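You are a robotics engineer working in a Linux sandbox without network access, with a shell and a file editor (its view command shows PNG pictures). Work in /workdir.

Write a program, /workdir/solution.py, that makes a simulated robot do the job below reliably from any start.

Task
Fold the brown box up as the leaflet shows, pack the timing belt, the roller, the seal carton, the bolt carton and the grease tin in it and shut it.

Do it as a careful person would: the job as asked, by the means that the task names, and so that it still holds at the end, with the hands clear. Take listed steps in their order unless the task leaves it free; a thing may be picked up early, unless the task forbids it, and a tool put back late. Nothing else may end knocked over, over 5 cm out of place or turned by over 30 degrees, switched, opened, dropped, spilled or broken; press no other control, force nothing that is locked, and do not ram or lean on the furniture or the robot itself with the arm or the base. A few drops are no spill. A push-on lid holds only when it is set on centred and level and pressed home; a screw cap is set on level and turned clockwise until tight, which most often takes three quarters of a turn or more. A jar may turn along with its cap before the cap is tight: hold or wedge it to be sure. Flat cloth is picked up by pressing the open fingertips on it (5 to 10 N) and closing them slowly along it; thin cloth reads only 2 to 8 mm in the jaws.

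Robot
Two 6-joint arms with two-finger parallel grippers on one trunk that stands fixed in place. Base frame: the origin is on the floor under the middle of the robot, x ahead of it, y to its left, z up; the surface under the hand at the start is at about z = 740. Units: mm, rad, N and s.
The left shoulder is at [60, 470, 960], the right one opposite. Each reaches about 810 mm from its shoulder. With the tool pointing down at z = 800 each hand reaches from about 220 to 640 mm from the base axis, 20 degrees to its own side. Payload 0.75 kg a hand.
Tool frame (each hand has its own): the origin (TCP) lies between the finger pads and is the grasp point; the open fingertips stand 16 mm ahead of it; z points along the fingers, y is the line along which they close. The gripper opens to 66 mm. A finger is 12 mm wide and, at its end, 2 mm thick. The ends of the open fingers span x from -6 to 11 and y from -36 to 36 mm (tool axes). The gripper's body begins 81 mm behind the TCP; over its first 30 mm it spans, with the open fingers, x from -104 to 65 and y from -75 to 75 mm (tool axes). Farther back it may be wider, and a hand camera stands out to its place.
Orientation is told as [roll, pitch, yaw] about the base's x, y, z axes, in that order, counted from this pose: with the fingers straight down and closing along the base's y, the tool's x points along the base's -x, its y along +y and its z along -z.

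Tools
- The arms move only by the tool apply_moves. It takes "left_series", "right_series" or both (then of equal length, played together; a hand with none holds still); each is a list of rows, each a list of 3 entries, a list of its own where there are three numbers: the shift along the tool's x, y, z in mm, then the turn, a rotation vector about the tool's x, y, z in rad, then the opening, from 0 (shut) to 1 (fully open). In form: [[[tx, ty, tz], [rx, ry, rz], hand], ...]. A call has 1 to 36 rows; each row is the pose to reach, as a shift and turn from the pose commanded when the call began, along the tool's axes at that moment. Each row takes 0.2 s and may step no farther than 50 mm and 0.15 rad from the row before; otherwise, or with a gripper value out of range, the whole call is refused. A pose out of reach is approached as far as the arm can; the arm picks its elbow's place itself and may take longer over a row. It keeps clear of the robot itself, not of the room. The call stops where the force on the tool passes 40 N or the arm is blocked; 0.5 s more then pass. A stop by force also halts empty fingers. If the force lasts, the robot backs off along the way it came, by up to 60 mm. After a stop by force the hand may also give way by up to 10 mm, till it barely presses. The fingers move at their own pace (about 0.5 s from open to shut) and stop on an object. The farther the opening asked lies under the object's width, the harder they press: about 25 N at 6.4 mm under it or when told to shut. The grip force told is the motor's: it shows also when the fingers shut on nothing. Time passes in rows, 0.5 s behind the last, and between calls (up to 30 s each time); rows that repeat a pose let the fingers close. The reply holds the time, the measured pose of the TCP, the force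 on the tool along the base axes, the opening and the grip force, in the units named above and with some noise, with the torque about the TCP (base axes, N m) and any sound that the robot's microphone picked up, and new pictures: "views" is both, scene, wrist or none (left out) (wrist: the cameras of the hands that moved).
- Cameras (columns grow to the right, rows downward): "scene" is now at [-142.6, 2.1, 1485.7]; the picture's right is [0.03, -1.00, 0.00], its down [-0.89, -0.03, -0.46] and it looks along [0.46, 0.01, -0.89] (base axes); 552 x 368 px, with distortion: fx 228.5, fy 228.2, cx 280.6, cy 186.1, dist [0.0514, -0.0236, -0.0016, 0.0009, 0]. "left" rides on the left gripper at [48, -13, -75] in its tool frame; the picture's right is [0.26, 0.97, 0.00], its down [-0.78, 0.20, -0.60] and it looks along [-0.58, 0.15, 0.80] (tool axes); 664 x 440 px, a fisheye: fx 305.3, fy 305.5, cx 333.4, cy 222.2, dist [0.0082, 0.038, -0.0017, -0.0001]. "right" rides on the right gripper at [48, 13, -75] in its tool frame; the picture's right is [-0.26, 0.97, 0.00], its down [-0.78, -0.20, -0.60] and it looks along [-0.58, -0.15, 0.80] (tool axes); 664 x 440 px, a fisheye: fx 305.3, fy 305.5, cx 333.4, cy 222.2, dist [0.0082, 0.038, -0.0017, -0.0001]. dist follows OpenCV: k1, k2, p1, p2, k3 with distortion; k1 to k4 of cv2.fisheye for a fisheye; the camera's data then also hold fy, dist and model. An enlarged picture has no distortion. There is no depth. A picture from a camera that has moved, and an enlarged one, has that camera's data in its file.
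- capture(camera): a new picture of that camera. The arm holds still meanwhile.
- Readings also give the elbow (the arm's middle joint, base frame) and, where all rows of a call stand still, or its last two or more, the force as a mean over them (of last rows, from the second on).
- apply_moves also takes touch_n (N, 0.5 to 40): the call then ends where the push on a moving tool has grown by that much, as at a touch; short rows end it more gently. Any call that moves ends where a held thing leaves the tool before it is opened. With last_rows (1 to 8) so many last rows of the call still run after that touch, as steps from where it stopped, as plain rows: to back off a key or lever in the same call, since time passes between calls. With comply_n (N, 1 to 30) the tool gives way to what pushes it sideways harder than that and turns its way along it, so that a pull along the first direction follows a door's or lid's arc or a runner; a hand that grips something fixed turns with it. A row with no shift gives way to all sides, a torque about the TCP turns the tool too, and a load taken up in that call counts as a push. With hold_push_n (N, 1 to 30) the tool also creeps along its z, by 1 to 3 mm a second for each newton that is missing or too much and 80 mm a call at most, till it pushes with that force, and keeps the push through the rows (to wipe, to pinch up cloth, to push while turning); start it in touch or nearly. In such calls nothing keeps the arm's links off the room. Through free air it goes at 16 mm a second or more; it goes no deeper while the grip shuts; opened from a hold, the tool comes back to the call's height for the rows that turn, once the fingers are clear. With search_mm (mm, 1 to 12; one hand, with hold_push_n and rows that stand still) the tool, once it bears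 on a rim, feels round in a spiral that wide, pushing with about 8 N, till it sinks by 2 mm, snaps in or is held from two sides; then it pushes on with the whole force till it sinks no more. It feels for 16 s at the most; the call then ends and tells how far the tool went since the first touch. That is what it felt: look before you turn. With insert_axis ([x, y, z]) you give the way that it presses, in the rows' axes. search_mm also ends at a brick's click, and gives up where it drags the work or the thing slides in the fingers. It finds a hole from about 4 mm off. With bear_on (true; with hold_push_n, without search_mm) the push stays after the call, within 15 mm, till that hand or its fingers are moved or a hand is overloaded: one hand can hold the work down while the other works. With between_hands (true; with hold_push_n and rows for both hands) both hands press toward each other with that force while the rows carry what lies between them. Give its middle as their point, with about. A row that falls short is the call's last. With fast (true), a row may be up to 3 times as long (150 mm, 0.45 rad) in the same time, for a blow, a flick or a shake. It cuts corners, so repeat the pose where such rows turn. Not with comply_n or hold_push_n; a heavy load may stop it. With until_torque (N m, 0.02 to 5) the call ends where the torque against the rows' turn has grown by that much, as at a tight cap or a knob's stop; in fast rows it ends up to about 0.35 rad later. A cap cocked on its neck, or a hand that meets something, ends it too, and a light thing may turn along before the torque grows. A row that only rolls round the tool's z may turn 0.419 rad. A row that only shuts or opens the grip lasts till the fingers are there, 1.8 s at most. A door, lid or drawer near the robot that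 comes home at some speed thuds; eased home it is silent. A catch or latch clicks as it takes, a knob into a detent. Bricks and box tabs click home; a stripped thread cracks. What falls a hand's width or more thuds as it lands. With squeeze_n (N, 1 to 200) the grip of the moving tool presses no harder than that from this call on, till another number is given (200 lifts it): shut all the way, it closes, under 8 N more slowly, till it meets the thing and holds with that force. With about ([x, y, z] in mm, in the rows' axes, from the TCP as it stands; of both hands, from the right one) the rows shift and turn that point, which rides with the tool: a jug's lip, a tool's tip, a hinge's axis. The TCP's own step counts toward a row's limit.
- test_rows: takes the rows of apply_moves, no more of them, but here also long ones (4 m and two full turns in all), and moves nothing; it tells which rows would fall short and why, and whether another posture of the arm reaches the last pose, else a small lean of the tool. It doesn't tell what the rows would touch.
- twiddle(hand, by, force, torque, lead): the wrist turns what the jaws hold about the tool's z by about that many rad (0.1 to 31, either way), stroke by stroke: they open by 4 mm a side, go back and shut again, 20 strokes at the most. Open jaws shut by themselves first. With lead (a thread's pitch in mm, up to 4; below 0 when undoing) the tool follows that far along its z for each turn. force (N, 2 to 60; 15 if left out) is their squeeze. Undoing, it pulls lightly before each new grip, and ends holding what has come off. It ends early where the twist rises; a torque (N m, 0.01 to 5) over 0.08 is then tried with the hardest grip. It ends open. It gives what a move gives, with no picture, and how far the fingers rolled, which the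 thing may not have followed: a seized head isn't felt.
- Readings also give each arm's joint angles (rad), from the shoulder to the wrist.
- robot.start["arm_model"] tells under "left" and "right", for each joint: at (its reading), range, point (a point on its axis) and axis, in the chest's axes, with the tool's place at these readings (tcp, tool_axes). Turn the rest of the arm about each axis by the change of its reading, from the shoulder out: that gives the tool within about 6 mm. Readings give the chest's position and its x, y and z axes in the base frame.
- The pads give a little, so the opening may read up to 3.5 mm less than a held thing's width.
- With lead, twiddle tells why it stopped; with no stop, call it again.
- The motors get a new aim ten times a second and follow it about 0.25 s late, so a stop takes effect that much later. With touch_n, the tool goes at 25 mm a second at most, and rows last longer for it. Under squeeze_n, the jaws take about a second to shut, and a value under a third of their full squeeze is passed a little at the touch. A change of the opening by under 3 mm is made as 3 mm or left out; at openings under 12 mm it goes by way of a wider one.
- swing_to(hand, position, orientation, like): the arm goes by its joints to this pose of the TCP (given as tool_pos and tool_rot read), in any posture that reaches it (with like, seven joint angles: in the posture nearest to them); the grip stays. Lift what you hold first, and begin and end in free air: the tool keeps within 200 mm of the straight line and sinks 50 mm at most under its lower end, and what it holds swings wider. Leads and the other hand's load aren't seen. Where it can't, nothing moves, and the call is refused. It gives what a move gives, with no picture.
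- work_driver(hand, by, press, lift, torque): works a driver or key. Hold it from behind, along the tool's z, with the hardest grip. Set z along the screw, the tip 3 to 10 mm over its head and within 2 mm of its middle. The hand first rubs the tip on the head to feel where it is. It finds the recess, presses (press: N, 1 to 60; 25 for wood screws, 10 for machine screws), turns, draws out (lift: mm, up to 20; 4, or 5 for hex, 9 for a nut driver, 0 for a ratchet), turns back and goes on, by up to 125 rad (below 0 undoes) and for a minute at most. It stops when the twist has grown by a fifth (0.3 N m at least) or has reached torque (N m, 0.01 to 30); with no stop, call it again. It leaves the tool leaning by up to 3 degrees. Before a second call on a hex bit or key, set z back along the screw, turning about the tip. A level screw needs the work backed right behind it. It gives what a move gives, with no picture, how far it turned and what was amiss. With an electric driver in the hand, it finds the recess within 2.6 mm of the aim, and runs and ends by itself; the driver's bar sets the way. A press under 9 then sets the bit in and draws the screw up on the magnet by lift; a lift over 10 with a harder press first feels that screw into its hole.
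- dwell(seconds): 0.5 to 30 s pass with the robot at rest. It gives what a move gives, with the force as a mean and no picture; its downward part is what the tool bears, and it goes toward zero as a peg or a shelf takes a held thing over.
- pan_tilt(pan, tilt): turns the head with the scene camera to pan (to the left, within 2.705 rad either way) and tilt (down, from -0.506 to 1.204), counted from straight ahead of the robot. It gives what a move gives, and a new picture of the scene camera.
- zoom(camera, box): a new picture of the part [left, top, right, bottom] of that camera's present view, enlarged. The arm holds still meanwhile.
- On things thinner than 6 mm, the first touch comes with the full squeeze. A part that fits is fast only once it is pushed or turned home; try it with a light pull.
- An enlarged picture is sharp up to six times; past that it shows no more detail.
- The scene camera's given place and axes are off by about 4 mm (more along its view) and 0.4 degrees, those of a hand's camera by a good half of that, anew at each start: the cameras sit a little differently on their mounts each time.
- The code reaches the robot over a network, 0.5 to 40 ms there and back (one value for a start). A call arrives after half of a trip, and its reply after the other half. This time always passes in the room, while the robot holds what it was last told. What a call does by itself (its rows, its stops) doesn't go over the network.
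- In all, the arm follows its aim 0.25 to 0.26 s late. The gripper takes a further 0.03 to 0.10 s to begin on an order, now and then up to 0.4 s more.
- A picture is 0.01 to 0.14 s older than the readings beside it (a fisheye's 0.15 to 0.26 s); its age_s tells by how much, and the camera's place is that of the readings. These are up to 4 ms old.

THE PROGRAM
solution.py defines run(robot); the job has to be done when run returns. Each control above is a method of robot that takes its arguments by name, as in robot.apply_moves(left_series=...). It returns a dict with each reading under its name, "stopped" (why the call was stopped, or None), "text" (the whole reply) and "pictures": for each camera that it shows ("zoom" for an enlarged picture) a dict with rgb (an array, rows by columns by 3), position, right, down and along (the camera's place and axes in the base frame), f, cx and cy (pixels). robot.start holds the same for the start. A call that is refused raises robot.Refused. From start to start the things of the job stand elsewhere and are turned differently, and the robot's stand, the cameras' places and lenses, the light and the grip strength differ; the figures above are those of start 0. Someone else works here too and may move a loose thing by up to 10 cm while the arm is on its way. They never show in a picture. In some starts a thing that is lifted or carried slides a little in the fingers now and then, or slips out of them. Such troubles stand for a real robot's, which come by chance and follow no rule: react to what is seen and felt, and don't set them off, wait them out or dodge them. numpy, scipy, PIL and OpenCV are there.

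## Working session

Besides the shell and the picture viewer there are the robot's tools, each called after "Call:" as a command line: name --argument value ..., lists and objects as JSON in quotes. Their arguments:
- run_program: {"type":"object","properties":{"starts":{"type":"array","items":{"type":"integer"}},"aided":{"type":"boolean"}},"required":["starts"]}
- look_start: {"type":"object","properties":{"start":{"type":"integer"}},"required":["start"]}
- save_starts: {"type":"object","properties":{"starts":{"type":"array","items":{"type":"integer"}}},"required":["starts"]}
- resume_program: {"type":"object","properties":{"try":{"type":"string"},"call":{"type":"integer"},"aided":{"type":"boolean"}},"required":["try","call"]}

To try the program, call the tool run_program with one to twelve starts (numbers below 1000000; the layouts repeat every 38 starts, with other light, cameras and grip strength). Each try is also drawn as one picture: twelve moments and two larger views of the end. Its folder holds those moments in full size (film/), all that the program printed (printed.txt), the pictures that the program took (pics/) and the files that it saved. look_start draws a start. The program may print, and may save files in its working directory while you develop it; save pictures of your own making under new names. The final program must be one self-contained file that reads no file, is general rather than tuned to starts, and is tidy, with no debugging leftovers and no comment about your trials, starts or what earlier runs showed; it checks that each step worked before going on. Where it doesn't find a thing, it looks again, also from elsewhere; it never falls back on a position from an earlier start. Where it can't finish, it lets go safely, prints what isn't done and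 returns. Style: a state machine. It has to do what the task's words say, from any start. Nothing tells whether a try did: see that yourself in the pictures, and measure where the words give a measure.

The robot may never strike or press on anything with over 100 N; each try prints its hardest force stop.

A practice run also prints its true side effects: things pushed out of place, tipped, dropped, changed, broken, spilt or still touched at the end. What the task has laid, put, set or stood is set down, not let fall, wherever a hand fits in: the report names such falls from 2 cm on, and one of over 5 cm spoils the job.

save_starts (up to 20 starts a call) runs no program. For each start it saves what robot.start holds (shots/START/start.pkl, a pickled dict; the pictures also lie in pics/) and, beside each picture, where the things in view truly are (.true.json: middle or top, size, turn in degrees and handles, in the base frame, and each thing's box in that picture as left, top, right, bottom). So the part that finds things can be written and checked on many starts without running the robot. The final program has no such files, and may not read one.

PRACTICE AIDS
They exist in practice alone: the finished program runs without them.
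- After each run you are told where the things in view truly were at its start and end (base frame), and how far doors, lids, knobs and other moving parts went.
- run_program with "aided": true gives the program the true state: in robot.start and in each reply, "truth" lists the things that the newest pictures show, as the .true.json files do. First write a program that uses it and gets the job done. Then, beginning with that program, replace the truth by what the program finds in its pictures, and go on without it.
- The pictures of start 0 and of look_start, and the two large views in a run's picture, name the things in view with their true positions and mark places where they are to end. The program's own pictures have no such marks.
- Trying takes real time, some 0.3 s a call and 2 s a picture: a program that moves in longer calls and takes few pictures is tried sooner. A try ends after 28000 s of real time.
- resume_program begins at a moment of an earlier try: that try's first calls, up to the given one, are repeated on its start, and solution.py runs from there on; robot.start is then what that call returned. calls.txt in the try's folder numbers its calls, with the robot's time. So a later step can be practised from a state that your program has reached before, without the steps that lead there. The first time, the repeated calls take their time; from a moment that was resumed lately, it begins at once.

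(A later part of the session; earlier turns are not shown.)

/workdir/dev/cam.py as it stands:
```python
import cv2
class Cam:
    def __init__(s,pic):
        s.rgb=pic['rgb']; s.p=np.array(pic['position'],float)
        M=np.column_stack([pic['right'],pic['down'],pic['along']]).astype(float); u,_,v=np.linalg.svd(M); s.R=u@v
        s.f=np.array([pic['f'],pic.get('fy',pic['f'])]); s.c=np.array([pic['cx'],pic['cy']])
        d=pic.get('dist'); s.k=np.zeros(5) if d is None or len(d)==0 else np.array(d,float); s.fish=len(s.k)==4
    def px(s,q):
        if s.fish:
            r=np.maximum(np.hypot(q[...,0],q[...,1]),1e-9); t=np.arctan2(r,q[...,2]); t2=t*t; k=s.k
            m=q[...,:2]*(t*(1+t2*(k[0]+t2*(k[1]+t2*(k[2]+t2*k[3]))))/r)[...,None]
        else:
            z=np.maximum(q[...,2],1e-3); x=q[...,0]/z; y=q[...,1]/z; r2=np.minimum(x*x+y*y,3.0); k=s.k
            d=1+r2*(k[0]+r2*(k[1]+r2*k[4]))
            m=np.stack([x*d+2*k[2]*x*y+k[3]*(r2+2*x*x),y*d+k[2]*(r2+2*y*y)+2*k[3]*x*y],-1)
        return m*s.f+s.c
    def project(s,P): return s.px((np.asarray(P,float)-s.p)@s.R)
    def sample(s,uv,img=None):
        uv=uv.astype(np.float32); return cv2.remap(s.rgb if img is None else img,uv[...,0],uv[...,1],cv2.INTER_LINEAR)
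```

```bash
cd /workdir; for r in 045 046 047 048; do echo == $r; grep -v '^ *$' runs/${r}_start3/printed.txt | cut -c1-170 | tail -24; done; diff runs/047_start3/solution.py runs/048_start3/solution.py; tail -16 runs/048_start3/solution.py
```

```text
== 045
restored 0.0 /workdir/runs/044_start3/st.pkl
Traceback (most recent call last):
  File "solution.py", line 311, in run
    L.hop('left',W(56,-20,45),Q,66)
    ~~~~~^^^^^^^^^^^^^^^^^^^^^^^^^^
  File "solution.py", line 169, in hop
    b.play(**{h:b.jplan(h,np.r_[t[:2],max(t[2],740+z)],Q,w,side)}); b.go(h,(t,Q,w,Z3),side=side)
                ~~~~~~~^^^^^^^^^^^^^^^^^^^^^^^^^^^^^^^^^^^^^^^^^
  File "solution.py", line 106, in jplan
    q0=s.aim[h]; p=t-Q@[TIPX,side*w/2,16]; q1=best_ik(h,p,Q,q0); assert q1 is not None,(h,t)
                                                                        ^^^^^^^^^^^^^^
AssertionError: ('left', array([ 458.1, -150. ,  850. ]))
== 046
restored 0.0 /workdir/runs/044_start3/st.pkl
left 353.204805020117 83.59944998749356
== 047
restored 0.0 /workdir/runs/044_start3/st.pkl
[-0.2  0.5 -0.8]
over tip [-65.5 -89.2  71.9] F [-1.7  3.4  1.6] w 8.8 9.2 [90.0, 70.1, 109.9]
3 tip [-66.7 -86.5  47.1] F [-0.1  3.6  2.5] w 8.8 9.1 [90.0, 70.1, 109.9]
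8 tip [-66.9 -84.9  40.7] F [ 0.8 -1.5  3.2] w 8.8 8.4 [90.0, 70.1, 109.9]
13 tip [-66.9 -84.9  40.2] F [ 0.2  1.1 10.7] w 8.8 9.0 [90.0, 70.1, 109.9]
18 tip [-67.3 -84.7  39.9] F [ 0.3 -1.6 14.7] w 8.8 9.1 [90.0, 70.1, 109.9]
23 tip [-67.4 -84.7  39.8] F [ 0.1 -0.2 18.7] w 8.8 8.9 [90.0, 70.1, 109.9]
28 tip [-67.2 -84.8  39.7] F [ 0.3 -3.3 23.5] w 8.8 9.3 [90.0, 70.2, 109.9]
off tip [-66.1 -83.5  62.9] F [ 0.7 -2.  -3. ] w 8.8 9.0 [90.0, 70.2, 109.9]
open tip [-66.1 -83.6  63.4] F [ 0.8 -2.6 -3.2] w 40.2 0.7 [81.0, 48.0, 79.1]
== 048
restored 0.0 /workdir/runs/044_start3/st.pkl
[ 402.4 -129.6  740. ]
[-0.2  0.5 -0.8]
over tip [-66.8 -89.1  71. ] F [-0.5  3.5  2.2] w 8.8 9.4 [90.0, 69.7, 110.3]
3 tip [-67.  -89.5  57.4] F [-1.7  6.4  6.2] w 8.8 8.9 [90.0, 69.8, 110.2]
8 tip [-66.4 -88.5  54.9] F [-1.6  6.7 11.2] w 8.8 8.5 [89.9, 70.8, 109.3]
13 tip [-65. -87.  50.] F [-2.1  6.  14.4] w 8.9 9.1 [89.8, 72.8, 107.3]
18 tip [-64.3 -82.2  36.8] F [ 0.6 -0.1 11.3] w 8.8 9.0 [89.8, 73.8, 106.4]
23 tip [-64.5 -82.2  36.4] F [ 0.1  0.  17.3] w 8.8 8.9 [89.8, 73.8, 106.5]
28 tip [-64.7 -82.   36.3] F [ 0.6 -3.9 21.6] w 8.8 9.1 [89.8, 73.7, 106.5]
off tip [-67.  -83.4  61.3] F [-0.4 -1.3 -2.2] w 8.8 9.0 [89.8, 73.7, 106.5]
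open tip [-66.8 -83.7  62.1] F [ 0.9 -3.9 -2.4] w 40.0 0.0 [89.7, 72.7, 106.1]
309c309
<     unhold(L,'left')
---
>     b.go('right',(b.tip('right'),fk('right',b.aim['right'])[1],0,-6*UP,3)); unhold(L,'left'); L.locate(); print(L.o)
def zoomat(L,cam,P,half,name):
    r=L.b.r; pic=r.capture(camera=cam)['pictures'][cam]; c=Cam(pic); u,v=c.project(P); H,Wd=pic['rgb'].shape[:2]
    box=[int(max(0,u-half*1.5)),int(max(0,v-half)),int(min(Wd,u+half*1.5)),int(min(H,v+half))]; print(cam,u,v)
    z=r.zoom(camera=cam,box=box)['pictures']['zoom']['rgb']; cv2.imwrite(name+'.png',z[...,::-1]); cv2.imwrite(name+'_f.png',pic['rgb'][...,::-1])
def run(robot):
    L=Lab(robot); b=L.b; W=L.W; L.locate(); h='left'
    def sh(t):
        b.truth(); print(t,'tip',(b.tip(h)-L.o)@L.B,'F',np.array(b.last[h+'_ft_force'])@L.B,'w',b.last['right_grip_width'],b.last['right_grasp_force'],[SEEN.get('brown box '+n,{}).get('now') for n in ('front wall','wall top','inner wall')])
    b.go('right',(b.tip('right'),fk('right',b.aim['right'])[1],0,-6*UP,3)); unhold(L,'left'); L.locate(); print(L.o)
    d=unit([-.45,.9,0]); Q=aimQ(L,np.cross(-UP,d),d*56); print(Q[:,0])
    L.hop('left',W(-68,-88,72),Q,0,z=80); sh('over')
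    for F in (3,8,13,18,23,28):
        b.go(h,(W(-68,-88,56),Q,0,-F*UP,3)); sh(F)
    b.go(h,(W(-68,-88,75),Q,0,Z3,3)); sh('off')
    b.go('right',(b.tip('right'),fk('right',b.aim['right'])[1],40,Z3,3),kw=dict(squeeze_n=200)); sh('open')
    print(' '*2000)
```

```bash
cd /workdir; for r in 040 041 042 043 044; do echo == $r; grep -v '^ *$' runs/${r}_start3/printed.txt | cut -c1-190 | tail -14; sed -n '/^def run/,$p' runs/${r}_start3/solution.py; done; grep -n squeeze runs/044_start3/calls.txt | tail -3; tail -8 runs/044_start3/calls.txt | cut -c1-200
```

```text
== 040
held ang 92 r 35 bias [13.1  0.  -1.2] F [-13.6  -5.7   5.6] ls=92 box [400, -130, 741] -1
off ang 78 r 89 bias [ 1.2  0.  -0.1] F [ 0.2 -0.5 -1.5]  box [400, -130, 741] -1
clock 371.5
(0, 9.85, 9.85) err [-2.   0.2 -1.2] F [-1.4 -4.6  2.9] w 0.0  box [400, -130, 741] -1
(24, 15, 22) err [-0.9 -4.7 -3.8] F [ 4.  -2.  -3.7] w 0.0 fw=25 iw=26 ls=90 rs=89 wt=17 box [401, -130, 741] -1
(60, 20, 25) err [ 1.2 -0.1 -0.4] F [-0.4 -1.8 -1.5] w 50.0 fw=62 lfe=88 rfe=86 rs=87 box [401, -130, 741] -1
(70, 26, 27) err [ 0.6 -1.2  0. ] F [-3.1 -2.9  4.8] w 66.0 fw=73 iw=30 wt=20 box [401, -130, 741] -1
(75, 36, 33) err [ 0.4 -2.4 -1.5] F [-3.9 -1.4  6.6] w 66.0 fw=82 iw=36 lfe=89 rfe=89 wt=24 box [401, -130, 741] -1
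(78, 50, 44) err [0.1 0.8 0.9] F [-2.8 -0.2  4.7] w 66.0 iw=49 wt=43 box [401, -130, 741] -1
(80, 64, 54) err [-0.2  4.8  3.8] F [-2.8 -0.8  5.4] w 57.8 rs=89 wt=73 box [401, -130, 741] -1
(83, 75, 63) err [-0.2  5.5  2.5] F [-4.3  0.9  4.7] w 44.5 fw=86 iw=68 wt=75 box [401, -130, 741] -1
(86, 84, 73) err [-0.8  2.3  1.3] F [-2.8  0.1  4.3] w 27.5 fw=88 iw=77 wt=80 box [401, -130, 741] -1
(90, 90, 90) err [-1.1 -3.8 -0.6] F [-4.8 -6.   6.5] w 16.7 fw=90 iw=88 box [401, -130, 741] -1
(90, 90, 90) err [-1.4 -3.9 -0. ] F [ -7.1 -10.9   5.5] w 17.0 iw=91 wt=76 box [401, -130, 741] -1
def run(robot):
    L=Lab(robot); b=L.b; W=L.W; L.locate(); S=((1,'right side'),(-1,'left side'))
    for sx in (-1,1): ear(L,'left',sx,1,146,-37,lean=35 if sx<0 else 42)
    L.park('left'); unhold(L,'right'); L.locate()
    for k in range(2): Pinch(L,'right','inner wall',(-15,-143),(0,1,0),49.3,a=9).stroke(12*k,40)
    L.park('right'); hold(L,'left',(0,45),(0,1,0),40,w=8); L.locate(); print('clock',b.last['clock'])
    for s,n in S: Sweep(L,'right',n,(s*101.5,-50),(-s,0,0),48.2,(0,-10,0),0).run(L.ang(n),96)
    print('clock',b.last['clock'])
    front(L,'right')
    print(' '*2000)
== 041
start tip+ [  3.8 -76.6  15.5] F [ -6.5 -10.5   6.9] w 17.0 23.1 [90.5, 76.0, 91.0, 90.0, 90.0, 89.6, None]
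{'name': 'brown box inner wall', 'centre': [399.0, -209.0, 768.0], 'handles': [[399.0, -206.0, 753.0]], 'moves': 'turns', 'axis': [-1.0, 0.02, 0.0], 'pivot': [399.0, -215.0, 791.0], 'now': 9
{'name': 'brown box wall top', 'centre': [399.0, -218.0, 790.0], 'moves': 'turns', 'axis': [-1.0, 0.02, 0.0], 'pivot': [399.0, -221.0, 789.0], 'now': 76.0, 'shut_open': [90.0, 0.0]}
{'name': 'brown box front wall', 'centre': [399.0, -221.0, 766.0], 'moves': 'turns', 'axis': [-1.0, 0.02, 0.0], 'pivot': [399.0, -222.0, 741.0], 'now': 90.5, 'shut_open': [90.0, 0.0]}
wait tip+ [  3.8 -76.7  15.5] F [ -6.1 -11.5   6.3] w 16.8 22.6 [90.5, 75.5, 91.8, 90.0, 90.0, 89.6, None]
free tip+ [  4.  -84.9  16.1] F [-0.1 -2.1  2.8] w 8.3 22.6 [90.0, 69.6, 110.4, 89.6, 89.6, 89.6, None]
pull tip+ [  4.  -84.8  16.2] F [-1.   2.6  4.9] w 8.3 22.2 [90.0, 69.4, 110.6, 89.6, 89.6, 89.6, None]
lift tip+ [  4.  -84.8  16.2] F [-2.  -3.  -3.7] w 8.4 22.1 [90.0, 69.4, 110.6, 89.6, 89.6, 89.6, None]
down tip+ [  4.2 -84.9  16.1] F [-0.4 -3.   7. ] w 8.4 22.3 [90.0, 69.4, 110.7, 89.6, 89.6, 89.6, None]
open tip+ [  1.3 -69.   16.5] F [ 1.8  1.2 -1.2] w 25.9 0.0 [87.6, 63.6, 92.8, 89.5, 89.5, 89.6, None]
up tip+ [ -2.6 -69.2  24.5] F [0.4 0.5 0. ] w 26.4 2.0 [86.9, 60.1, 90.7, 89.4, 89.4, 89.6, None]
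squeeze tip+ [ -0.5 -84.3  25. ] F [-0.7 -2.4 -1.3] w 8.6 12.3 [90.2, 66.9, 113.0, 89.7, 89.7, 89.5, None]
down tip+ [ -0.4 -84.4  25. ] F [-1.8 -3.1 -0.3] w 8.6 12.3 [90.1, 66.9, 113.0, 89.7, 89.7, 89.5, None]
open tip+ [  0.6 -61.8  28.4] F [ 1.4  2.2 -1.4] w 40.6 0.5 [84.3, 55.0, 83.5, 89.2, 89.2, 89.5, None]
def run(robot):
    L=Lab(robot); b=L.b; W=L.W; L.locate(); h='right'
    def sh(t):
        b.truth(); print(t,'tip+',(b.tip(h,1)-L.o)@L.B,'F',np.array(b.last[h+'_ft_force'])@L.B,'w',b.last[h+'_grip_width'],b.last[h+'_grasp_force'],[SEEN.get('brown box '+n,{}).get('now') for n in ('front wall','wall top','inner wall','left front ear','right front ear','left side','right side')])
    Q=aimQ(L,(0,1,0),(0,0,0)); sh('start')
    for k in ('brown box inner wall','brown box wall top','brown box front wall'): print(SEEN[k])
    b.wait(h,1); sh('wait')
    t=W(0,-85,11)
    b.go(h,(t,Q,0,Z3,3)); sh('free')
    b.go(h,(t,Q,0,L.B@[0,-5,0],3)); sh('pull')
    b.go(h,(t,Q,0,L.B@[0,0,5],3)); sh('lift')
    b.go(h,(t,Q,0,L.B@[0,0,-8],3)); sh('down')
    b.go(h,(t,Q,26,Z3,3)); sh('open')
    t=W(0,-85,25)
    b.go(h,(t,Q,26,Z3,3)); sh('up')
    b.go(h,(t,Q,0,Z3,5)); sh('squeeze')
    b.go(h,(t,Q,0,L.B@[0,0,-8],3)); sh('down')
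    b.go(h,(t,Q,40,Z3,3)); sh('open')
    print(' '*2000)
== 042
restored 2.0 /workdir/runs/041_start3/st.pkl
start tip+ [ -2.2 -85.   25. ] F [-0.7 -1.7 -0.9] w 8.6 11.7 [90.2, 66.9, 113.0, None, None, 89.5, 89.5]
down 10 tip+ [ -1.6 -84.5  24.1] F [-6.9 -5.6 17.7] w 8.9 12.9 [90.5, 67.9, 112.0, None, None, 89.5, 89.5]
down 16 tip+ [ -1.2 -84.9  23. ] F [-6.8 -5.8 21.8] w 8.3 23.1 [90.4, 68.2, 111.8, None, None, 89.5, 89.5]
down 22 tip+ [ -1.1 -85.   23. ] F [-6.5 -6.4 23.6] w 8.3 23.4 [90.3, 68.5, 111.5, None, None, 89.5, 89.5]
down 28 tip+ [ -1.1 -85.   23. ] F [-5.6 -4.2 29.6] w 8.3 22.8 [90.4, 69.0, 111.1, None, None, 89.5, 89.5]
free tip+ [ -1.1 -84.8  22.8] F [-8.3 -5.9  7. ] w 8.3 22.8 [90.3, 69.3, 110.8, None, None, 89.5, 89.5]
open tip+ [  1.  -63.7  24.3] F [-3.9 -0.8  1.7] w 39.6 0.6 [85.6, 56.9, 87.2, None, None, 89.5, 89.5]
def run(robot):
    L=Lab(robot); b=L.b; W=L.W; L.locate(); h='right'
    def sh(t):
        b.truth(); print(t,'tip+',(b.tip(h,1)-L.o)@L.B,'F',np.array(b.last[h+'_ft_force'])@L.B,'w',b.last[h+'_grip_width'],b.last[h+'_grasp_force'],[SEEN.get('brown box '+n,{}).get('now') for n in ('front wall','wall top','inner wall','left front ear','right front ear','left side','right side')])
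    Q=aimQ(L,(0,1,0),(0,0,0)); sh('start')
    t=W(0,-87,22)
    for F in (10,16,22,28):
        b.go(h,(t,Q,0,L.B@[0,0,-F],3)); sh(f'down {F}')
    b.go(h,(t,Q,0,Z3,3)); sh('free')
    b.go(h,(t,Q,40,Z3,3)); sh('open')
    print(' '*2000)
== 043
restored 2.0 /workdir/runs/041_start3/st.pkl
start tip+ [ -2.2 -85.   25. ] F [-0.7 -1.7 -0.9] w 8.6 11.7 [90.2, 66.9, 113.0]
open tip+ [ -2.1 -73.1  29.6] F [-0.6  1.2  0. ] w 22.6 2.6 [87.0, 59.8, 91.9]
sq tip+ [ -1.3 -84.   29.9] F [-0.3 -0.7 -4.1] w 9.1 7.6 [90.5, 61.6, 116.6]
down 10 tip+ [ -1.2 -84.6  30. ] F [ 1.1  0.2 -1.6] w 8.6 8.7 [90.4, 61.9, 117.7]
down 16 tip+ [ -1.2 -84.7  30. ] F [ 0.3 -1.2  4.7] w 8.6 8.6 [90.4, 61.9, 117.7]
down 22 tip+ [ -1.  -84.7  29.9] F [-0.1 -0.7  9.1] w 8.6 8.2 [90.3, 63.4, 116.3]
down 28 tip+ [ -1.  -84.8  29.8] F [ 1.4  0.4 12.1] w 8.6 8.8 [90.3, 64.6, 115.1]
free tip+ [ -1.2 -84.7  29.4] F [ 0.4  0.9 -5.1] w 8.6 8.6 [90.2, 65.1, 114.6]
open tip+ [ -1.3 -65.8  31.6] F [ 2.4  1.8 -0.7] w 40.6 0.1 [84.5, 52.9, 86.4]
def run(robot):
    L=Lab(robot); b=L.b; W=L.W; L.locate(); h='right'
    def sh(t):
        b.truth(); print(t,'tip+',(b.tip(h,1)-L.o)@L.B,'F',np.array(b.last[h+'_ft_force'])@L.B,'w',b.last[h+'_grip_width'],b.last[h+'_grasp_force'],[SEEN.get('brown box '+n,{}).get('now') for n in ('front wall','wall top','inner wall')])
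    Q=aimQ(L,(0,1,0),(0,0,0)); sh('start')
    t=W(0,-88,30)
    b.go(h,(W(0,-88,25),Q,22,Z3,2),(t,Q,22,Z3,2)); sh('open')
    b.go(h,(t,Q,0,Z3,2),kw=dict(squeeze_n=9)); b.wait(h,1); sh('sq')
    for F in (10,16,22,28):
        b.go(h,(t,Q,0,L.B@[0,0,-F],3)); sh(f'down {F}')
    b.go(h,(b.tip(h),Q,0,Z3,3)); sh('free')
    b.go(h,(b.tip(h),Q,40,Z3,3),kw=dict(squeeze_n=200)); sh('open')
    print(' '*2000)
== 044
restored 0.0 /workdir/runs/043_start3/st.pkl
start tip+ [ -2.  -85.   29.8] F [ 0.2 -0.2  5.3] w 8.6 8.5 [90.4, 61.9, 117.7]
down 27 tip+ [ -1.4 -84.8  21.9] F [-0.9 -1.6 13.9] w 9.4 9.9 [90.0, 69.3, 110.7]
down 24 tip+ [ -1.5 -84.8  18.8] F [-0.5  0.2 14. ] w 9.1 9.9 [90.0, 69.6, 110.5]
down 21 tip+ [ -1.4 -84.8  15.6] F [ 0.8 -0.2 14.7] w 9.4 10.0 [90.0, 69.6, 110.4]
down 18 tip+ [ -1.5 -84.8  12.6] F [ 2.1  0.9 14.2] w 9.2 9.8 [90.0, 69.7, 110.3]
down 15 tip+ [ -1.4 -84.9  10.3] F [ 1.1  1.7 14.4] w 9.1 9.8 [90.0, 69.8, 110.2]
down 12 tip+ [ -2.4 -85.1   6.9] F [ 3.3  0.9 12.8] w 9.2 10.5 [90.0, 70.1, 110.0]
free tip+ [ -2.6 -85.1   6.2] F [ 0.8 -0.1  8.4] w 8.8 9.4 [90.0, 70.2, 109.8]
open tip+ [ -3.2 -65.3   6.1] F [1.8 2.  1.1] w 40.1 0.7 [87.3, 59.0, 94.3]
def run(robot):
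    L=Lab(robot); b=L.b; W=L.W; L.locate(); h='right'
    def sh(t):
        b.truth(); print(t,'tip+',(b.tip(h,1)-L.o)@L.B,'F',np.array(b.last[h+'_ft_force'])@L.B,'w',b.last[h+'_grip_width'],b.last[h+'_grasp_force'],[SEEN.get('brown box '+n,{}).get('now') for n in ('front wall','wall top','inner wall')])
    Q=aimQ(L,(0,1,0),(0,0,0)); sh('start')
    for z in (27,24,21,18,15,12):
        b.go(h,(W(0,-88,z),Q,0,-22*UP,2)); sh(f'down {z}')
    b.go(h,(b.tip(h),Q,0,Z3,3)); sh('free')
    b.go(h,(b.tip(h),Q,40,Z3,3),kw=dict(squeeze_n=200)); sh('open')
    print(' '*2000)
237 414.4 s apply_moves
238 415.3 s apply_moves
239 416.2 s apply_moves
240 417.2 s apply_moves
241 418.1 s apply_moves
242 419.0 s apply_moves
243 420.1 s apply_moves
244 421.7 s apply_moves
```

```bash
cd /workdir; ls; wc -l src/*; cat dev/build.sh; cat dev/last.sh; cat src/p1_model.py
```

```text
dev
pics
runs
shots
solution.py
src
start0
  277 src/p1_model.py
  294 src/p2_arms.py
  340 src/p3_vision.py
  119 src/p4_bench.py
  548 src/p5_skills.py
  253 src/p6_job.py
 1831 total
cd /workdir; for f in src/p*.py; do python3 -c "import sys; print(open(sys.argv[1]).read().rstrip()+'\n\n')" $f; done | python3 -c "import sys; print(sys.stdin.read().rstrip())" > solution.py
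if [ "$1" != final ]; then cat dev/dbg.py >> solution.py; [ -n "$1" ] && echo "$1" >> solution.py; fi
python3 -c "import runpy; runpy.run_path('solution.py')"
d=$(ls -d /workdir/runs/* | tail -1); echo $d; grep -v '^ *$' $d/printed.txt | cut -c1-${1:-200}
"""Fold a die-cut box with two arms, pack five parts into it and shut it.

Lengths are in mm and forces in N; hinge angles and leans are in degrees, joint angles and yaws in rad.
The box frame has its origin on the table under the middle of the box floor, with Y toward the lid.
"Far" and "near" are the box's +X and -X sides.
"""
from collections import Counter, namedtuple
from functools import partial
from itertools import product

import cv2
import numpy as np
from scipy.ndimage import gaussian_filter1d

TABLE = 740.0
ZERO = np.zeros(3)
EX, EY, UP = np.eye(3)


class Trouble(Exception):
    """A step did not work; the state machine clears the hands and tries it again."""


# ------------------------------------------------------------------------------------------- geometry

def unit(v):
    return np.asarray(v, float) / np.linalg.norm(v)


def rotation(vector):
    return cv2.Rodrigues(np.array(vector, float))[0]


def rotation_vector(matrix):
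    return cv2.Rodrigues(np.array(matrix, float))[0].ravel()


def roll(a):
    c, s = np.cos(a), np.sin(a)
    return np.array([[1, 0, 0], [0, c, -s], [0, s, c]])


def pitch(a):
    c, s = np.cos(a), np.sin(a)
    return np.array([[c, 0, s], [0, 1, 0], [-s, 0, c]])


def yaw(a):
    c, s = np.cos(a), np.sin(a)
    return np.array([[c, -s, 0], [s, c, 0], [0, 0, 1]])


def heading(degrees):
    return np.array([np.cos(np.radians(degrees)), np.sin(np.radians(degrees))])


def tool_axes(closing, lean=ZERO):
    """Axes of a hand that points down and closes along `closing`, its wrist tilted by the vector `lean`."""
    y = unit(closing)
    return rotation(np.cross(UP, np.radians(lean))) @ np.column_stack([np.cross(y, -UP), y, -UP])


def grid(low, high, step):
    """Points on the table, x by y."""
    x, y = np.meshgrid(np.arange(low[0], high[0], step), np.arange(low[1], high[1], step), indexing='ij')
    return np.dstack([x, y, np.full(x.shape, TABLE)])


def hull(points):
    """The corners of the convex hull of plane points, counter-clockwise, as indices."""
    return cv2.convexHull(np.asarray(points, np.float32), returnPoints=False).ravel()


def outward(polygon):
    side = np.roll(polygon, -1, 0) - polygon
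    return np.c_[side[:, 1], -side[:, 0]] / np.maximum(np.linalg.norm(side, axis=1), 1e-9)[:, None]


def outside(polygon, points):
    """How far points lie beyond the sides of a convex polygon (negative inside)."""
    normals = outward(polygon)
    return (points @ normals.T - (normals * polygon).sum(1)).max(-1)


Solid = namedtuple('Solid', 'centre axes half')


def block(low, high, axes=np.eye(3), origin=ZERO):
    low, high = np.array(low, float), np.array(high, float)
    return Solid(origin + axes @ (low + high) / 2, axes, (high - low) / 2)


def estimate(residuals, spread, tolerance, start):
    """Parameters that bring the residuals toward zero, outliers aside; `spread` is how large each may be."""
    x = np.array(start, float)
    for _ in range(3):
        now = residuals(x)
        slope = np.column_stack([(residuals(x + step / 1000) - now) * 1000 for step in np.diag(spread)])
        weighted = slope.T * 0.2 / (tolerance ** 2 + now ** 2)
        x -= spread * np.linalg.solve(weighted @ slope + np.eye(len(x)), weighted @ now + x / spread)
    return x


def climb(score, start, steps):
    """The nearest peak of a score, by trial steps that are halved twice."""
    x, best = np.array(start, float), score(start)
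    for size in (1, 0.5, 0.25):
        for _ in range(12):
            trials = [x + sign * size * step for step in np.diag(steps) if step.any() for sign in (1, -1)]
            scores = [score(trial) for trial in trials]
            if max(scores) <= best:
                break
            x, best = trials[np.argmax(scores)], max(scores)
    return x


class Solids:
    """A set of oriented blocks that tells its distance from spheres."""

    def __init__(self, solids):
        self.centres, self.axes, self.halves = (np.array(v) for v in zip(*solids))

    def distance(self, spheres):
        beyond = np.abs((spheres[:, :3] - self.centres[:, None]) @ self.axes) - self.halves[:, None]
        distance = np.linalg.norm(np.maximum(beyond, 0), axis=2) + np.minimum(beyond.max(2), 0)
        return (distance - spheres[:, 3]).min()


def sphere_gap(a, b):
    return (np.linalg.norm(a[:, None, :3] - b[:, :3], axis=2) - a[:, 3:] - b[:, 3]).min()


# ------------------------------------------------------------------------------------------- the things

CARD = 3.0
WALL, WALL_TOP, INNER_WALL, LID, FLAP = 48.1, 6.7, 45.9, 173.0, 40.0
HALF_X, HALF_Y, EAR_Y, WING_X = 101.5, 91.6, 88.2, 97.0
SIDES = {'far': 1, 'near': -1}

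Panel = namedtuple('Panel', 'parent hinge axis corners')


def make_panels():
    """The blank lying flat, parents first. A positive angle lifts a panel toward its parent's inner face."""
    panels = {}

    def add(name, parent, hinge, away, outline):
        corners = np.array([(x, y, z) for z in (0, CARD) for x, y in outline], float)
        panels[name] = Panel(parent, np.r_[hinge, CARD / 2], np.cross(away, UP), corners)

    def across(*half):
        return [(s * x, y) for x, y in half for s in (1, -1)]

    add('floor', None, (0, 0), EX, across((HALF_X, -HALF_Y), (HALF_X, HALF_Y)))
    add('front wall', 'floor', (0, -HALF_Y), -EY, across((103, -HALF_Y), (103, -139.7)))
    add('wall top', 'front wall', (0, -139.7), -EY, across((99, -139.7), (99, -146.4)))
    add('inner wall', 'wall top', (0, -146.4), -EY, across((98.7, -146.4), (95.8, -192.3)))
    add('back wall', 'floor', (0, HALF_Y), EY, across((HALF_X, HALF_Y), (HALF_X, 139.7)))
    add('lid', 'back wall', (0, 139.7), EY, across((WING_X, 139.7), (WING_X, 312.7)))
    add('flap', 'lid', (0, 312.7), EY, across((93, 312.7), (81, 352.7)))
    for end, s in SIDES.items():
        def mirrored(*outline):
            return [(s * x, y) for x, y in outline]

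        add(f'{end} tab', 'inner wall', (0, -192.3), -EY,
            mirrored((38.5, -192.3), (40.5, -195.3), (71.5, -195.3), (73.5, -192.3)))
        add(f'{end} side', 'floor', (s * HALF_X, 0), s * EX,
            mirrored((HALF_X, -EAR_Y), (149.6, -EAR_Y), (149.6, EAR_Y), (HALF_X, EAR_Y)))
        add(f'{end} front ear', f'{end} side', (0, -EAR_Y), -EY,
            mirrored((104.5, -EAR_Y), (104.5, -148.2), (137.5, -148.2), (147.6, -128.2), (147.6, -EAR_Y)))
        add(f'{end} back ear', f'{end} side', (0, EAR_Y), EY,
            mirrored((104.5, EAR_Y), (104.5, 143.2), (138, 143.2), (147.6, 123.2), (147.6, EAR_Y)))
        add(f'{end} wing', 'lid', (s * WING_X, 0), s * EX,
            mirrored((WING_X, 146), (104, 147.5), (113, 153), (122, 163), (130, 175.5), (137, 189), (137, 290.5),
                     (WING_X, 306)))
    return panels


PANELS = make_panels()


def spring_back(angle):
    """Where a crease comes to rest after it was bent this far."""
    return max(0.0, 0.65 * (angle - 15))


def spring(angle, farthest=0.0):
    """How far (rad) a crease at `angle` is strained, once it has been bent as far as `farthest`."""
    return max(0.0, np.radians(angle - max(0.0, 0.68 * (max(farthest, angle) - 15))))


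class Box:
    """Where the box stands and how each crease is bent."""

    def __init__(self, x, y, turn, angles=None):
        self.place = np.array([x, y, turn], float)
        self.angles = dict(angles or dict.fromkeys(PANELS, 0.0))

    @property
    def axes(self):
        return yaw(self.place[2])

    @property
    def origin(self):
        return np.r_[self.place[:2], TABLE]

    def at(self, *point):
        return self.origin + self.axes @ np.array(point, float)

    def local(self, point):
        return (point - self.origin) @ self.axes

    def tool(self, closing, lean=ZERO):
        return self.axes @ tool_axes(closing, lean)

    def changed(self, by=ZERO, angles=()):
        return Box(*(self.place + by), {**self.angles, **dict(angles)})

    def frames(self):
        """For each panel the turn and shift that take its flat coordinates to the base frame."""
        frames = {None: (self.axes, self.origin)}
        for name, panel in PANELS.items():
            axes, shift = frames[panel.parent]
            bend = rotation(panel.axis * np.radians(self.angles[name]))
            frames[name] = axes @ bend, shift + axes @ (panel.hinge - bend @ panel.hinge)
        del frames[None]
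        return frames

    def corners(self):
        return [PANELS[name].corners @ axes.T + shift for name, (axes, shift) in self.frames().items()]

    def solids(self):
        return [block(PANELS[name].corners.min(0), PANELS[name].corners.max(0), *frame)
                for name, frame in self.frames().items()]


# size: length, width, height; slot: its place in the box; closing: the box axis along which it is held there
Kind = namedtuple('Kind', 'size shape slot closing')
KINDS = {
    'timing belt': Kind((137, 43, 26), 'oval', (-52, 2), EX),
    'roller': Kind((50, 50, 27), 'round', (58, -30), EY),
    'seal carton': Kind((50, 50, 22), 'square', (5, 40), EY),
    'bolt carton': Kind((62, 36, 24), 'oblong', (1, -34), EX),
    'grease tin': Kind((44, 44, 24), 'round', (63, 36), EY),
}


class Item:
    """A part to be packed: the middle of its underside and the yaw of its length."""

    def __init__(self, name, foot, turn=0.0):
        self.name, self.kind = name, KINDS[name]
        self.foot, self.turn = np.array(foot, float), turn

    def outline(self, inset=0):
        length, width = np.array(self.kind.size[:2]) - 2 * inset
        if self.kind.shape in ('square', 'oblong'):
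            flat = np.array([(1, 1), (-1, 1), (-1, -1), (1, -1)]) * (length / 2, width / 2)
        else:
            flat = heading(np.arange(7.5, 360, 15)).T * width / 2
            flat[:, 0] += np.sign(flat[:, 0]) * (length - width) / 2
        return flat @ yaw(self.turn)[:2, :2].T + self.foot[:2]

    def corners(self, inset=0, bottom=0):
        return np.array([(x, y, self.foot[2] + z) for z in (bottom, self.kind.size[2]) for x, y in self.outline(inset)])

    def solid(self):
        length, width, height = self.kind.size
        return block((-length / 2, -width / 2, 0), (length / 2, width / 2, height), yaw(self.turn), self.foot)

    def spheres(self):
        length, width, height = self.kind.size
        return np.array([np.r_[self.foot + yaw(self.turn) @ (x, y, height / 2), 15]
                         for x in np.linspace(12 - length / 2, length / 2 - 12, 2 + length // 60)
                         for y in (12 - width / 2, width / 2 - 12)])
```

```bash
cd /workdir; cat src/p2_arms.py
```

```text
# ------------------------------------------------------------------------------------------- the arms

UPPER_ARM, ELBOW_BEND, FOREARM, WRIST = np.hypot(59.55, 300), np.arctan2(59.55, 300), 300.0, 200.0
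JOINT_LOW = np.array([-3.03, -1.79, 0.25, -3.0, 0.03, -3.0])
JOINT_HIGH = np.array([3.03, 1.2, 3.08, 3.0, 2.15, 3.0])
COMPLIANCE = np.array([15, 3.3, 3.8, 11, 4.5, 80]) * 1e-3     # rad per N m
LAG_UP = np.array([2, 6, 6, 2, 1, 3]) * 1e-3                  # how far a joint stays behind its aim, rising
LAG_DOWN = np.array([-2, -19, -6, -2, -6, -2]) * 1e-3         # and falling
FINGERS_DOWN = np.diag([-1.0, 1.0, -1.0])
OPEN = 66.0
PLATFORM_EDGE, PLATFORM_TOP = 185.0, 813.0
OWN_BODY = [block((-400, -700, 600), (PLATFORM_EDGE, 700, PLATFORM_TOP)),
            block((0, 410, 800), (120, 530, 1000)), block((0, -530, 800), (120, -410, 1000))]

HAND_SPHERES = np.array([(-2, y, -83, 21) for y in (-57, -29, 0, 29, 57)]
                        + [(x, 0, -113, 28) for x in (-10, -40, -68, -92)]
                        + [(50, 0, -80, 24), (0, 0, -150, 38), (0, 0, -195, 42)], float)
FINGER_SPHERES = np.array([(-14, 14, -48, 15), (10, 14, -48, 15), (0, 9, -24, 14), (2, 6, -5, 9), (3, 2, 10, 6)], float)

# A pose on a straight way: a fingertip's place, the tool's axes, the opening, the force to exert, the rows to take.
Way = namedtuple('Way', 'tip axes opening push rows', defaults=(ZERO, None))
# One row: the true joint angles wanted, the lag and push allowed for, the opening, the joint angles to ask for.
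Row = namedtuple('Row', 'joints lag push opening order')


def fingertip(opening, finger=0):
    """The tip of the finger on the tool's +y or -y side (1, -1), or the point between both (0)."""
    return np.array([3.4, finger * opening / 2, 16.0])


class Arm:
    """One soft arm, steered by its true pose: the joints' zero errors, friction and give are allowed for."""

    def __init__(self, body, name):
        self.body, self.name = body, name
        self.sign = 1.0 if name == 'right' else -1.0
        self.shoulder = np.array([60.0, -self.sign * 470, 960.0])
        self.offsets = np.zeros(6)
        self.load = np.zeros((0, 4))
        self.sent = self.reading()
        self.row = Row(self.joints(), (LAG_UP + LAG_DOWN) / 2, ZERO, self.width, None)

    # ---- kinematics

    def forward(self, q):
        """The tool's place and axes, the elbow and the wrist."""
        swing = yaw(self.sign * q[0])
        elbow = self.shoulder + swing @ pitch(q[1] + ELBOW_BEND)[:, 2] * UPPER_ARM
        forearm = swing @ pitch(q[1] + q[2])
        wrist = elbow + forearm[:, 2] * FOREARM
        axes = forearm @ yaw(self.sign * q[3]) @ pitch(q[4]) @ yaw(self.sign * q[5])
        return wrist + axes[:, 2] * WRIST, axes, elbow, wrist

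    def inverse(self, place, axes):
        wrist = place - axes[:, 2] * WRIST - self.shoulder
        cosine = np.clip((wrist @ wrist - UPPER_ARM ** 2 - FOREARM ** 2) / (2 * UPPER_ARM * FOREARM), -1, 1)
        bend, swing = np.arccos(cosine), np.arctan2(wrist[1], wrist[0])
        lift = (np.arctan2(np.hypot(*wrist[:2]), wrist[2])
                - np.arctan2(FOREARM * np.sin(bend), UPPER_ARM + FOREARM * cosine))
        m = (yaw(swing) @ pitch(lift + bend)).T @ axes
        return np.array([self.sign * swing, lift - ELBOW_BEND, bend + ELBOW_BEND,
                         self.sign * np.arctan2(m[1, 2], m[0, 2]), np.arccos(np.clip(m[2, 2], -1, 1)),
                         self.sign * np.arctan2(m[2, 1], -m[2, 0])])

    def solve(self, way, finger=0):
        q = self.inverse(way.tip - way.axes @ fingertip(way.opening, finger), way.axes)
        return q if np.all((q > JOINT_LOW) & (q < JOINT_HIGH)) else None

    def jacobian(self, q):
        place, axes, elbow, wrist = self.forward(q)
        swing = yaw(self.sign * q[0])
        forearm = swing @ pitch(q[1] + q[2])
        joint_axes = np.array([self.sign * UP, swing[:, 1], swing[:, 1], self.sign * forearm[:, 2],
                               (forearm @ yaw(self.sign * q[3]))[:, 1], self.sign * axes[:, 2]])
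        levers = place - np.array([self.shoulder, self.shoulder, elbow, wrist, wrist, wrist])
        return np.c_[np.cross(joint_axes, levers) / 1000, joint_axes].T

    def spheres(self, q=None, opening=None):
        """Spheres (x, y, z, radius) that cover the hand, what it carries and the arm."""
        place, axes, elbow, wrist = self.forward(self.row.joints if q is None else q)
        finger = FINGER_SPHERES + (0, (self.row.opening if opening is None else opening) / 2, 0, 0)
        hand = np.vstack([finger, finger * (1, -1, 1, 1), HAND_SPHERES, self.load])
        hand[:, :3] = hand[:, :3] @ axes.T + place
        along = np.linspace(0.15, 1, 6)[:, None]
        links = np.vstack([wrist + along * (elbow - wrist), self.shoulder + along * (elbow - self.shoulder)])
        return np.vstack([hand, np.c_[links, np.full(len(links), 38)]])

    # ---- readings

    @property
    def other(self):
        return self.body.left if self is self.body.right else self.body.right

    @property
    def width(self):
        return min(OPEN, self.body.last[f'{self.name}_grip_width'])

    @property
    def squeeze(self):
        return self.body.last[f'{self.name}_grasp_force']

    @property
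    def axes(self):
        return self.forward(self.row.joints)[1]

    def reading(self):
        about_x, about_y, about_z = self.body.last[f'{self.name}_tool_rot']
        return (np.array(self.body.last[f'{self.name}_tool_pos'], float),
                yaw(about_z) @ pitch(about_y) @ roll(about_x) @ FINGERS_DOWN)

    def joints(self):
        q = np.delete(self.body.last[f'{self.name}_joint angles'], 2)
        (place, axes), (rough_place, rough_axes) = self.reading(), self.forward(q)[:2]
        j = self.jacobian(q)
        error = np.r_[(place - rough_place) / 1000, rotation_vector(axes @ rough_axes.T)]
        return q + np.linalg.solve(j.T @ j + 1e-4 * np.eye(6), j.T @ error) + self.offsets

    def tip(self, finger=0):
        place, axes = self.forward(self.joints())[:2]
        return place + axes @ fingertip(self.width, finger)

    def set_offsets(self, offsets):
        self.row = self.row._replace(joints=self.row.joints + offsets - self.offsets)
        self.offsets = offsets

    # ---- planning

    def line(self, ways, finger=0, step=25, turn=0.1):
        """Rows that take a fingertip straight from pose to pose."""
        q, lag, push, opening, _ = self.row
        place, axes = self.forward(q)[:2]
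        tip, rows = place + axes @ fingertip(opening, finger), []
        for way in ways:
            spin = rotation_vector(axes.T @ way.axes)
            count = way.rows or int(np.ceil(max(
                1, np.linalg.norm(way.tip - tip) / step, np.linalg.norm(spin) / turn,
                np.linalg.norm(way.push - push) / 6, abs(finger * (way.opening - opening)) / 6)))
            for u in np.arange(1, count + 1) / count:
                now = Way(tip + u * (way.tip - tip), axes @ rotation(u * spin),
                          opening + u * (way.opening - opening), push + u * (way.push - push))
                goal = self.solve(now, finger)
                if goal is None or np.abs(goal - q).max() > 1.5:
                    raise Trouble(f'a pose is out of the {self.name} hand\'s reach')
                lag, q = np.clip(lag + 4 * (goal - q), LAG_DOWN, LAG_UP), goal
                lever = now.axes @ fingertip(now.opening, finger) / 1000
                torque = self.jacobian(q).T @ np.r_[now.push, np.cross(lever, now.push)]
                rows.append(Row(q, lag, now.push, now.opening, q - self.offsets + lag + COMPLIANCE * torque))
            tip, axes, opening, push = way[:4]
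        return rows

    def clearance(self, q, opening, solids):
        spheres = self.spheres(q, opening)
        return min(solids.distance(spheres), sphere_gap(spheres, self.other.spheres()))

    def ease(self, ways, solids, finger=0, room=20):
        """How far a run of poses keeps from the joints' limits and from obstacles: 1 is ample, 0 is not at all."""
        limits, gap, before = 1.0, 1.0, None
        for way in ways:
            q = self.solve(way, finger)
            if q is None or (before is not None and np.abs(q - before).max() > 2):
                return -9.0
            limits = min(limits, min(*(q - JOINT_LOW), *(JOINT_HIGH - q), q[2] - JOINT_LOW[2] - 0.15) / 0.3)
            gap, before = min(gap, self.clearance(q, way.opening, solids) / room), q
        return 0.9 * min(limits, gap) + 0.1 * max(limits, gap)

    def between(self, a, b, fine=1):
        stride = np.linalg.norm(self.forward(a)[0] - self.forward(b)[0])
        return np.linspace(a, b, 1 + int(np.ceil(fine * max(1, np.abs(b - a).sum() / 0.2, stride / 35))))[1:]

    def route(self, goal, opening, solids, margin):
        """Joint angles to pass on a free way to `goal`, found by growing a tree from each end."""
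        start, random = self.row.joints, np.random.default_rng(0)
        ends = [(q, self.clearance(q, opening, solids)) for q in (start, goal)]

        def free(a, b):
            return all(self.clearance(q, opening, solids)
                       > min(margin, *(room - 2 + 20 * np.abs(q - end)[:3].sum() for end, room in ends))
                       for q in random.permutation(self.between(a, b, 2)))

        if free(start, goal):
            return [goal]
        trees = [[start]], [[goal]]
        for n in range(500):
            spread = min(1.0, 0.15 + n / 120)
            q = start + np.clip(random.uniform(-0.3, 1.3), 0, 1) * (goal - start)
            q = q + spread * random.normal((-0.1, -0.3, 0, 0, 0, 0), (0.25, 0.2, 0.25, 0.3, 0.3, 0.4))
            q = np.clip(q, JOINT_LOW + 0.12, JOINT_HIGH - 0.05)
            if self.clearance(q, opening, solids) < margin / 2:
                continue
            joined = []
            for tree in trees:
                nearest = min(tree, key=lambda path: np.abs(path[-1] - q) @ (3, 3, 3, 1, 1, 0.5))
                branch = next((path for path in (tree[0], nearest) if free(path[-1], q)), None)
                if branch:
                    tree.append(branch + [q])
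                    joined.append(tree[-1])
            if len(joined) == 2:
                return joined[0][1:] + joined[1][-2::-1]
        raise Trouble(f'no free way for the {self.name} hand')

    # ---- moving

    def move(self, *ways, finger=0, step=25, turn=0.1, **options):
        if not self.body.play({self: self.line(ways, finger, step, turn)}, **options):
            self.body.play({self: self.line(ways[-1:], finger, step, turn)}, **options)

    def shift(self, by, opening=None, push=ZERO, rows=None, **options):
        """Move from where the hand truly is, keeping its orientation."""
        opening = self.row.opening if opening is None else opening
        self.move(Way(self.tip() + by, self.axes, opening, push, rows), **options)

    def travel(self, way, solids, finger=0, margin=15):
        """Go to a pose through free air."""
        goal = self.solve(way, finger)
        if goal is None:
            raise Trouble(f'a pose is out of the {self.name} hand\'s reach')
        q, rows = self.row.joints, []
        for corner in self.route(goal, max(way.opening, self.width), solids, margin):
            lag = np.clip(self.row.lag + 4 * (corner - q), LAG_DOWN, LAG_UP)
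            rows += [Row(p, lag, ZERO, way.opening, p - self.offsets + lag) for p in [*self.between(q, corner), corner]]
            q = corner
        self.body.play({self: rows})

    def wait(self, seconds, **options):
        self.body.play({self: [self.row._replace(order=None)] * max(1, round(seconds / 0.2))}, **options)

    def settle(self, tip, finger=0):
        """Trim the push until the fingertip, in free air, is at `tip`; returns the push that this takes."""
        for _ in range(4):
            error = tip - self.tip(finger)
            if np.linalg.norm(error) < 1:
                break
            j = self.jacobian(self.row.joints)[:3]
            push = self.row.push + np.linalg.solve(1000 * (j * COMPLIANCE) @ j.T + 0.5 * np.eye(3), error)
            self.move(Way(tip, self.axes, self.row.opening, push, 1), finger=finger)
        return self.row.push


class Body:
    """Both arms and the link to the robot."""

    def __init__(self, robot):
        self.robot, self.last, self.clicks = robot, robot.start, 0
        self.left, self.right = self.arms = Arm(self, 'left'), Arm(self, 'right')

    def play(self, plans, **options):
        """Run rows on one arm or both. False: card slid out of the fingers. Any other stop raises Trouble."""
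        series = {arm: self.fill(arm, rows) for arm, rows in plans.items()}
        length = max(map(len, series.values()))
        for first in range(0, length, 36):
            part = {arm: (steps + steps[-1:] * length)[first:min(first + 36, length)] for arm, steps in series.items()}
            for arm, steps in part.items():
                start, axes = arm.sent
                options[f'{arm.name}_series'] = [
                    [(axes.T @ (place - start)).tolist(), rotation_vector(axes.T @ turned).tolist(),
                     float(np.clip(row.opening / OPEN, 0, 1))] for (place, turned), row in steps]
            self.last = self.robot.apply_moves(**options)
            for arm, steps in part.items():
                arm.sent, arm.row = steps[-1]
            self.clicks += sum(line.count('click') for line in self.last['text'].split('\n') if 'heard' in line)
            if self.last['stopped'] or 'out of reach' in self.last['text']:
                return self.halted(series)
        return True

    @staticmethod
    def fill(arm, rows):
        """The tool poses to ask for, with more of them wherever a row would be too long."""
        (place, axes), steps = arm.sent, []
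        for row in rows:
            goal, goal_axes = (place, axes) if row.order is None else arm.forward(row.order)[:2]
            spin = rotation_vector(axes.T @ goal_axes)
            count = 1 + int(max(np.linalg.norm(goal - place) / 48, np.linalg.norm(spin) / 0.145))
            steps += [((place + u * (goal - place), axes @ rotation(u * spin)), row)
                      for u in np.arange(1, count + 1) / count]
            place, axes = goal, goal_axes
        return steps

    def halted(self, moving):
        """After a stop the robot counts from where the hands are, so a hand that was pressing is told again."""
        stopped, slipped = self.last['stopped'], 'held thing' in self.last['text']
        pressing = {arm: [arm.row._replace(order=arm.inverse(*arm.sent))] * 2 for arm in self.arms if arm not in moving}
        for arm in self.arms if stopped else moving:
            arm.sent = arm.reading()
            if arm in moving or not slipped:
                arm.row = arm.row._replace(joints=arm.joints(), push=ZERO)
        if not slipped:
            raise Trouble(f'a move was stopped: {stopped or "out of reach"}')
        if pressing:
            self.play(pressing)
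        if any(len(arm.load) for arm in moving):
            raise Trouble('a part slipped out of the fingers')
        return False
```

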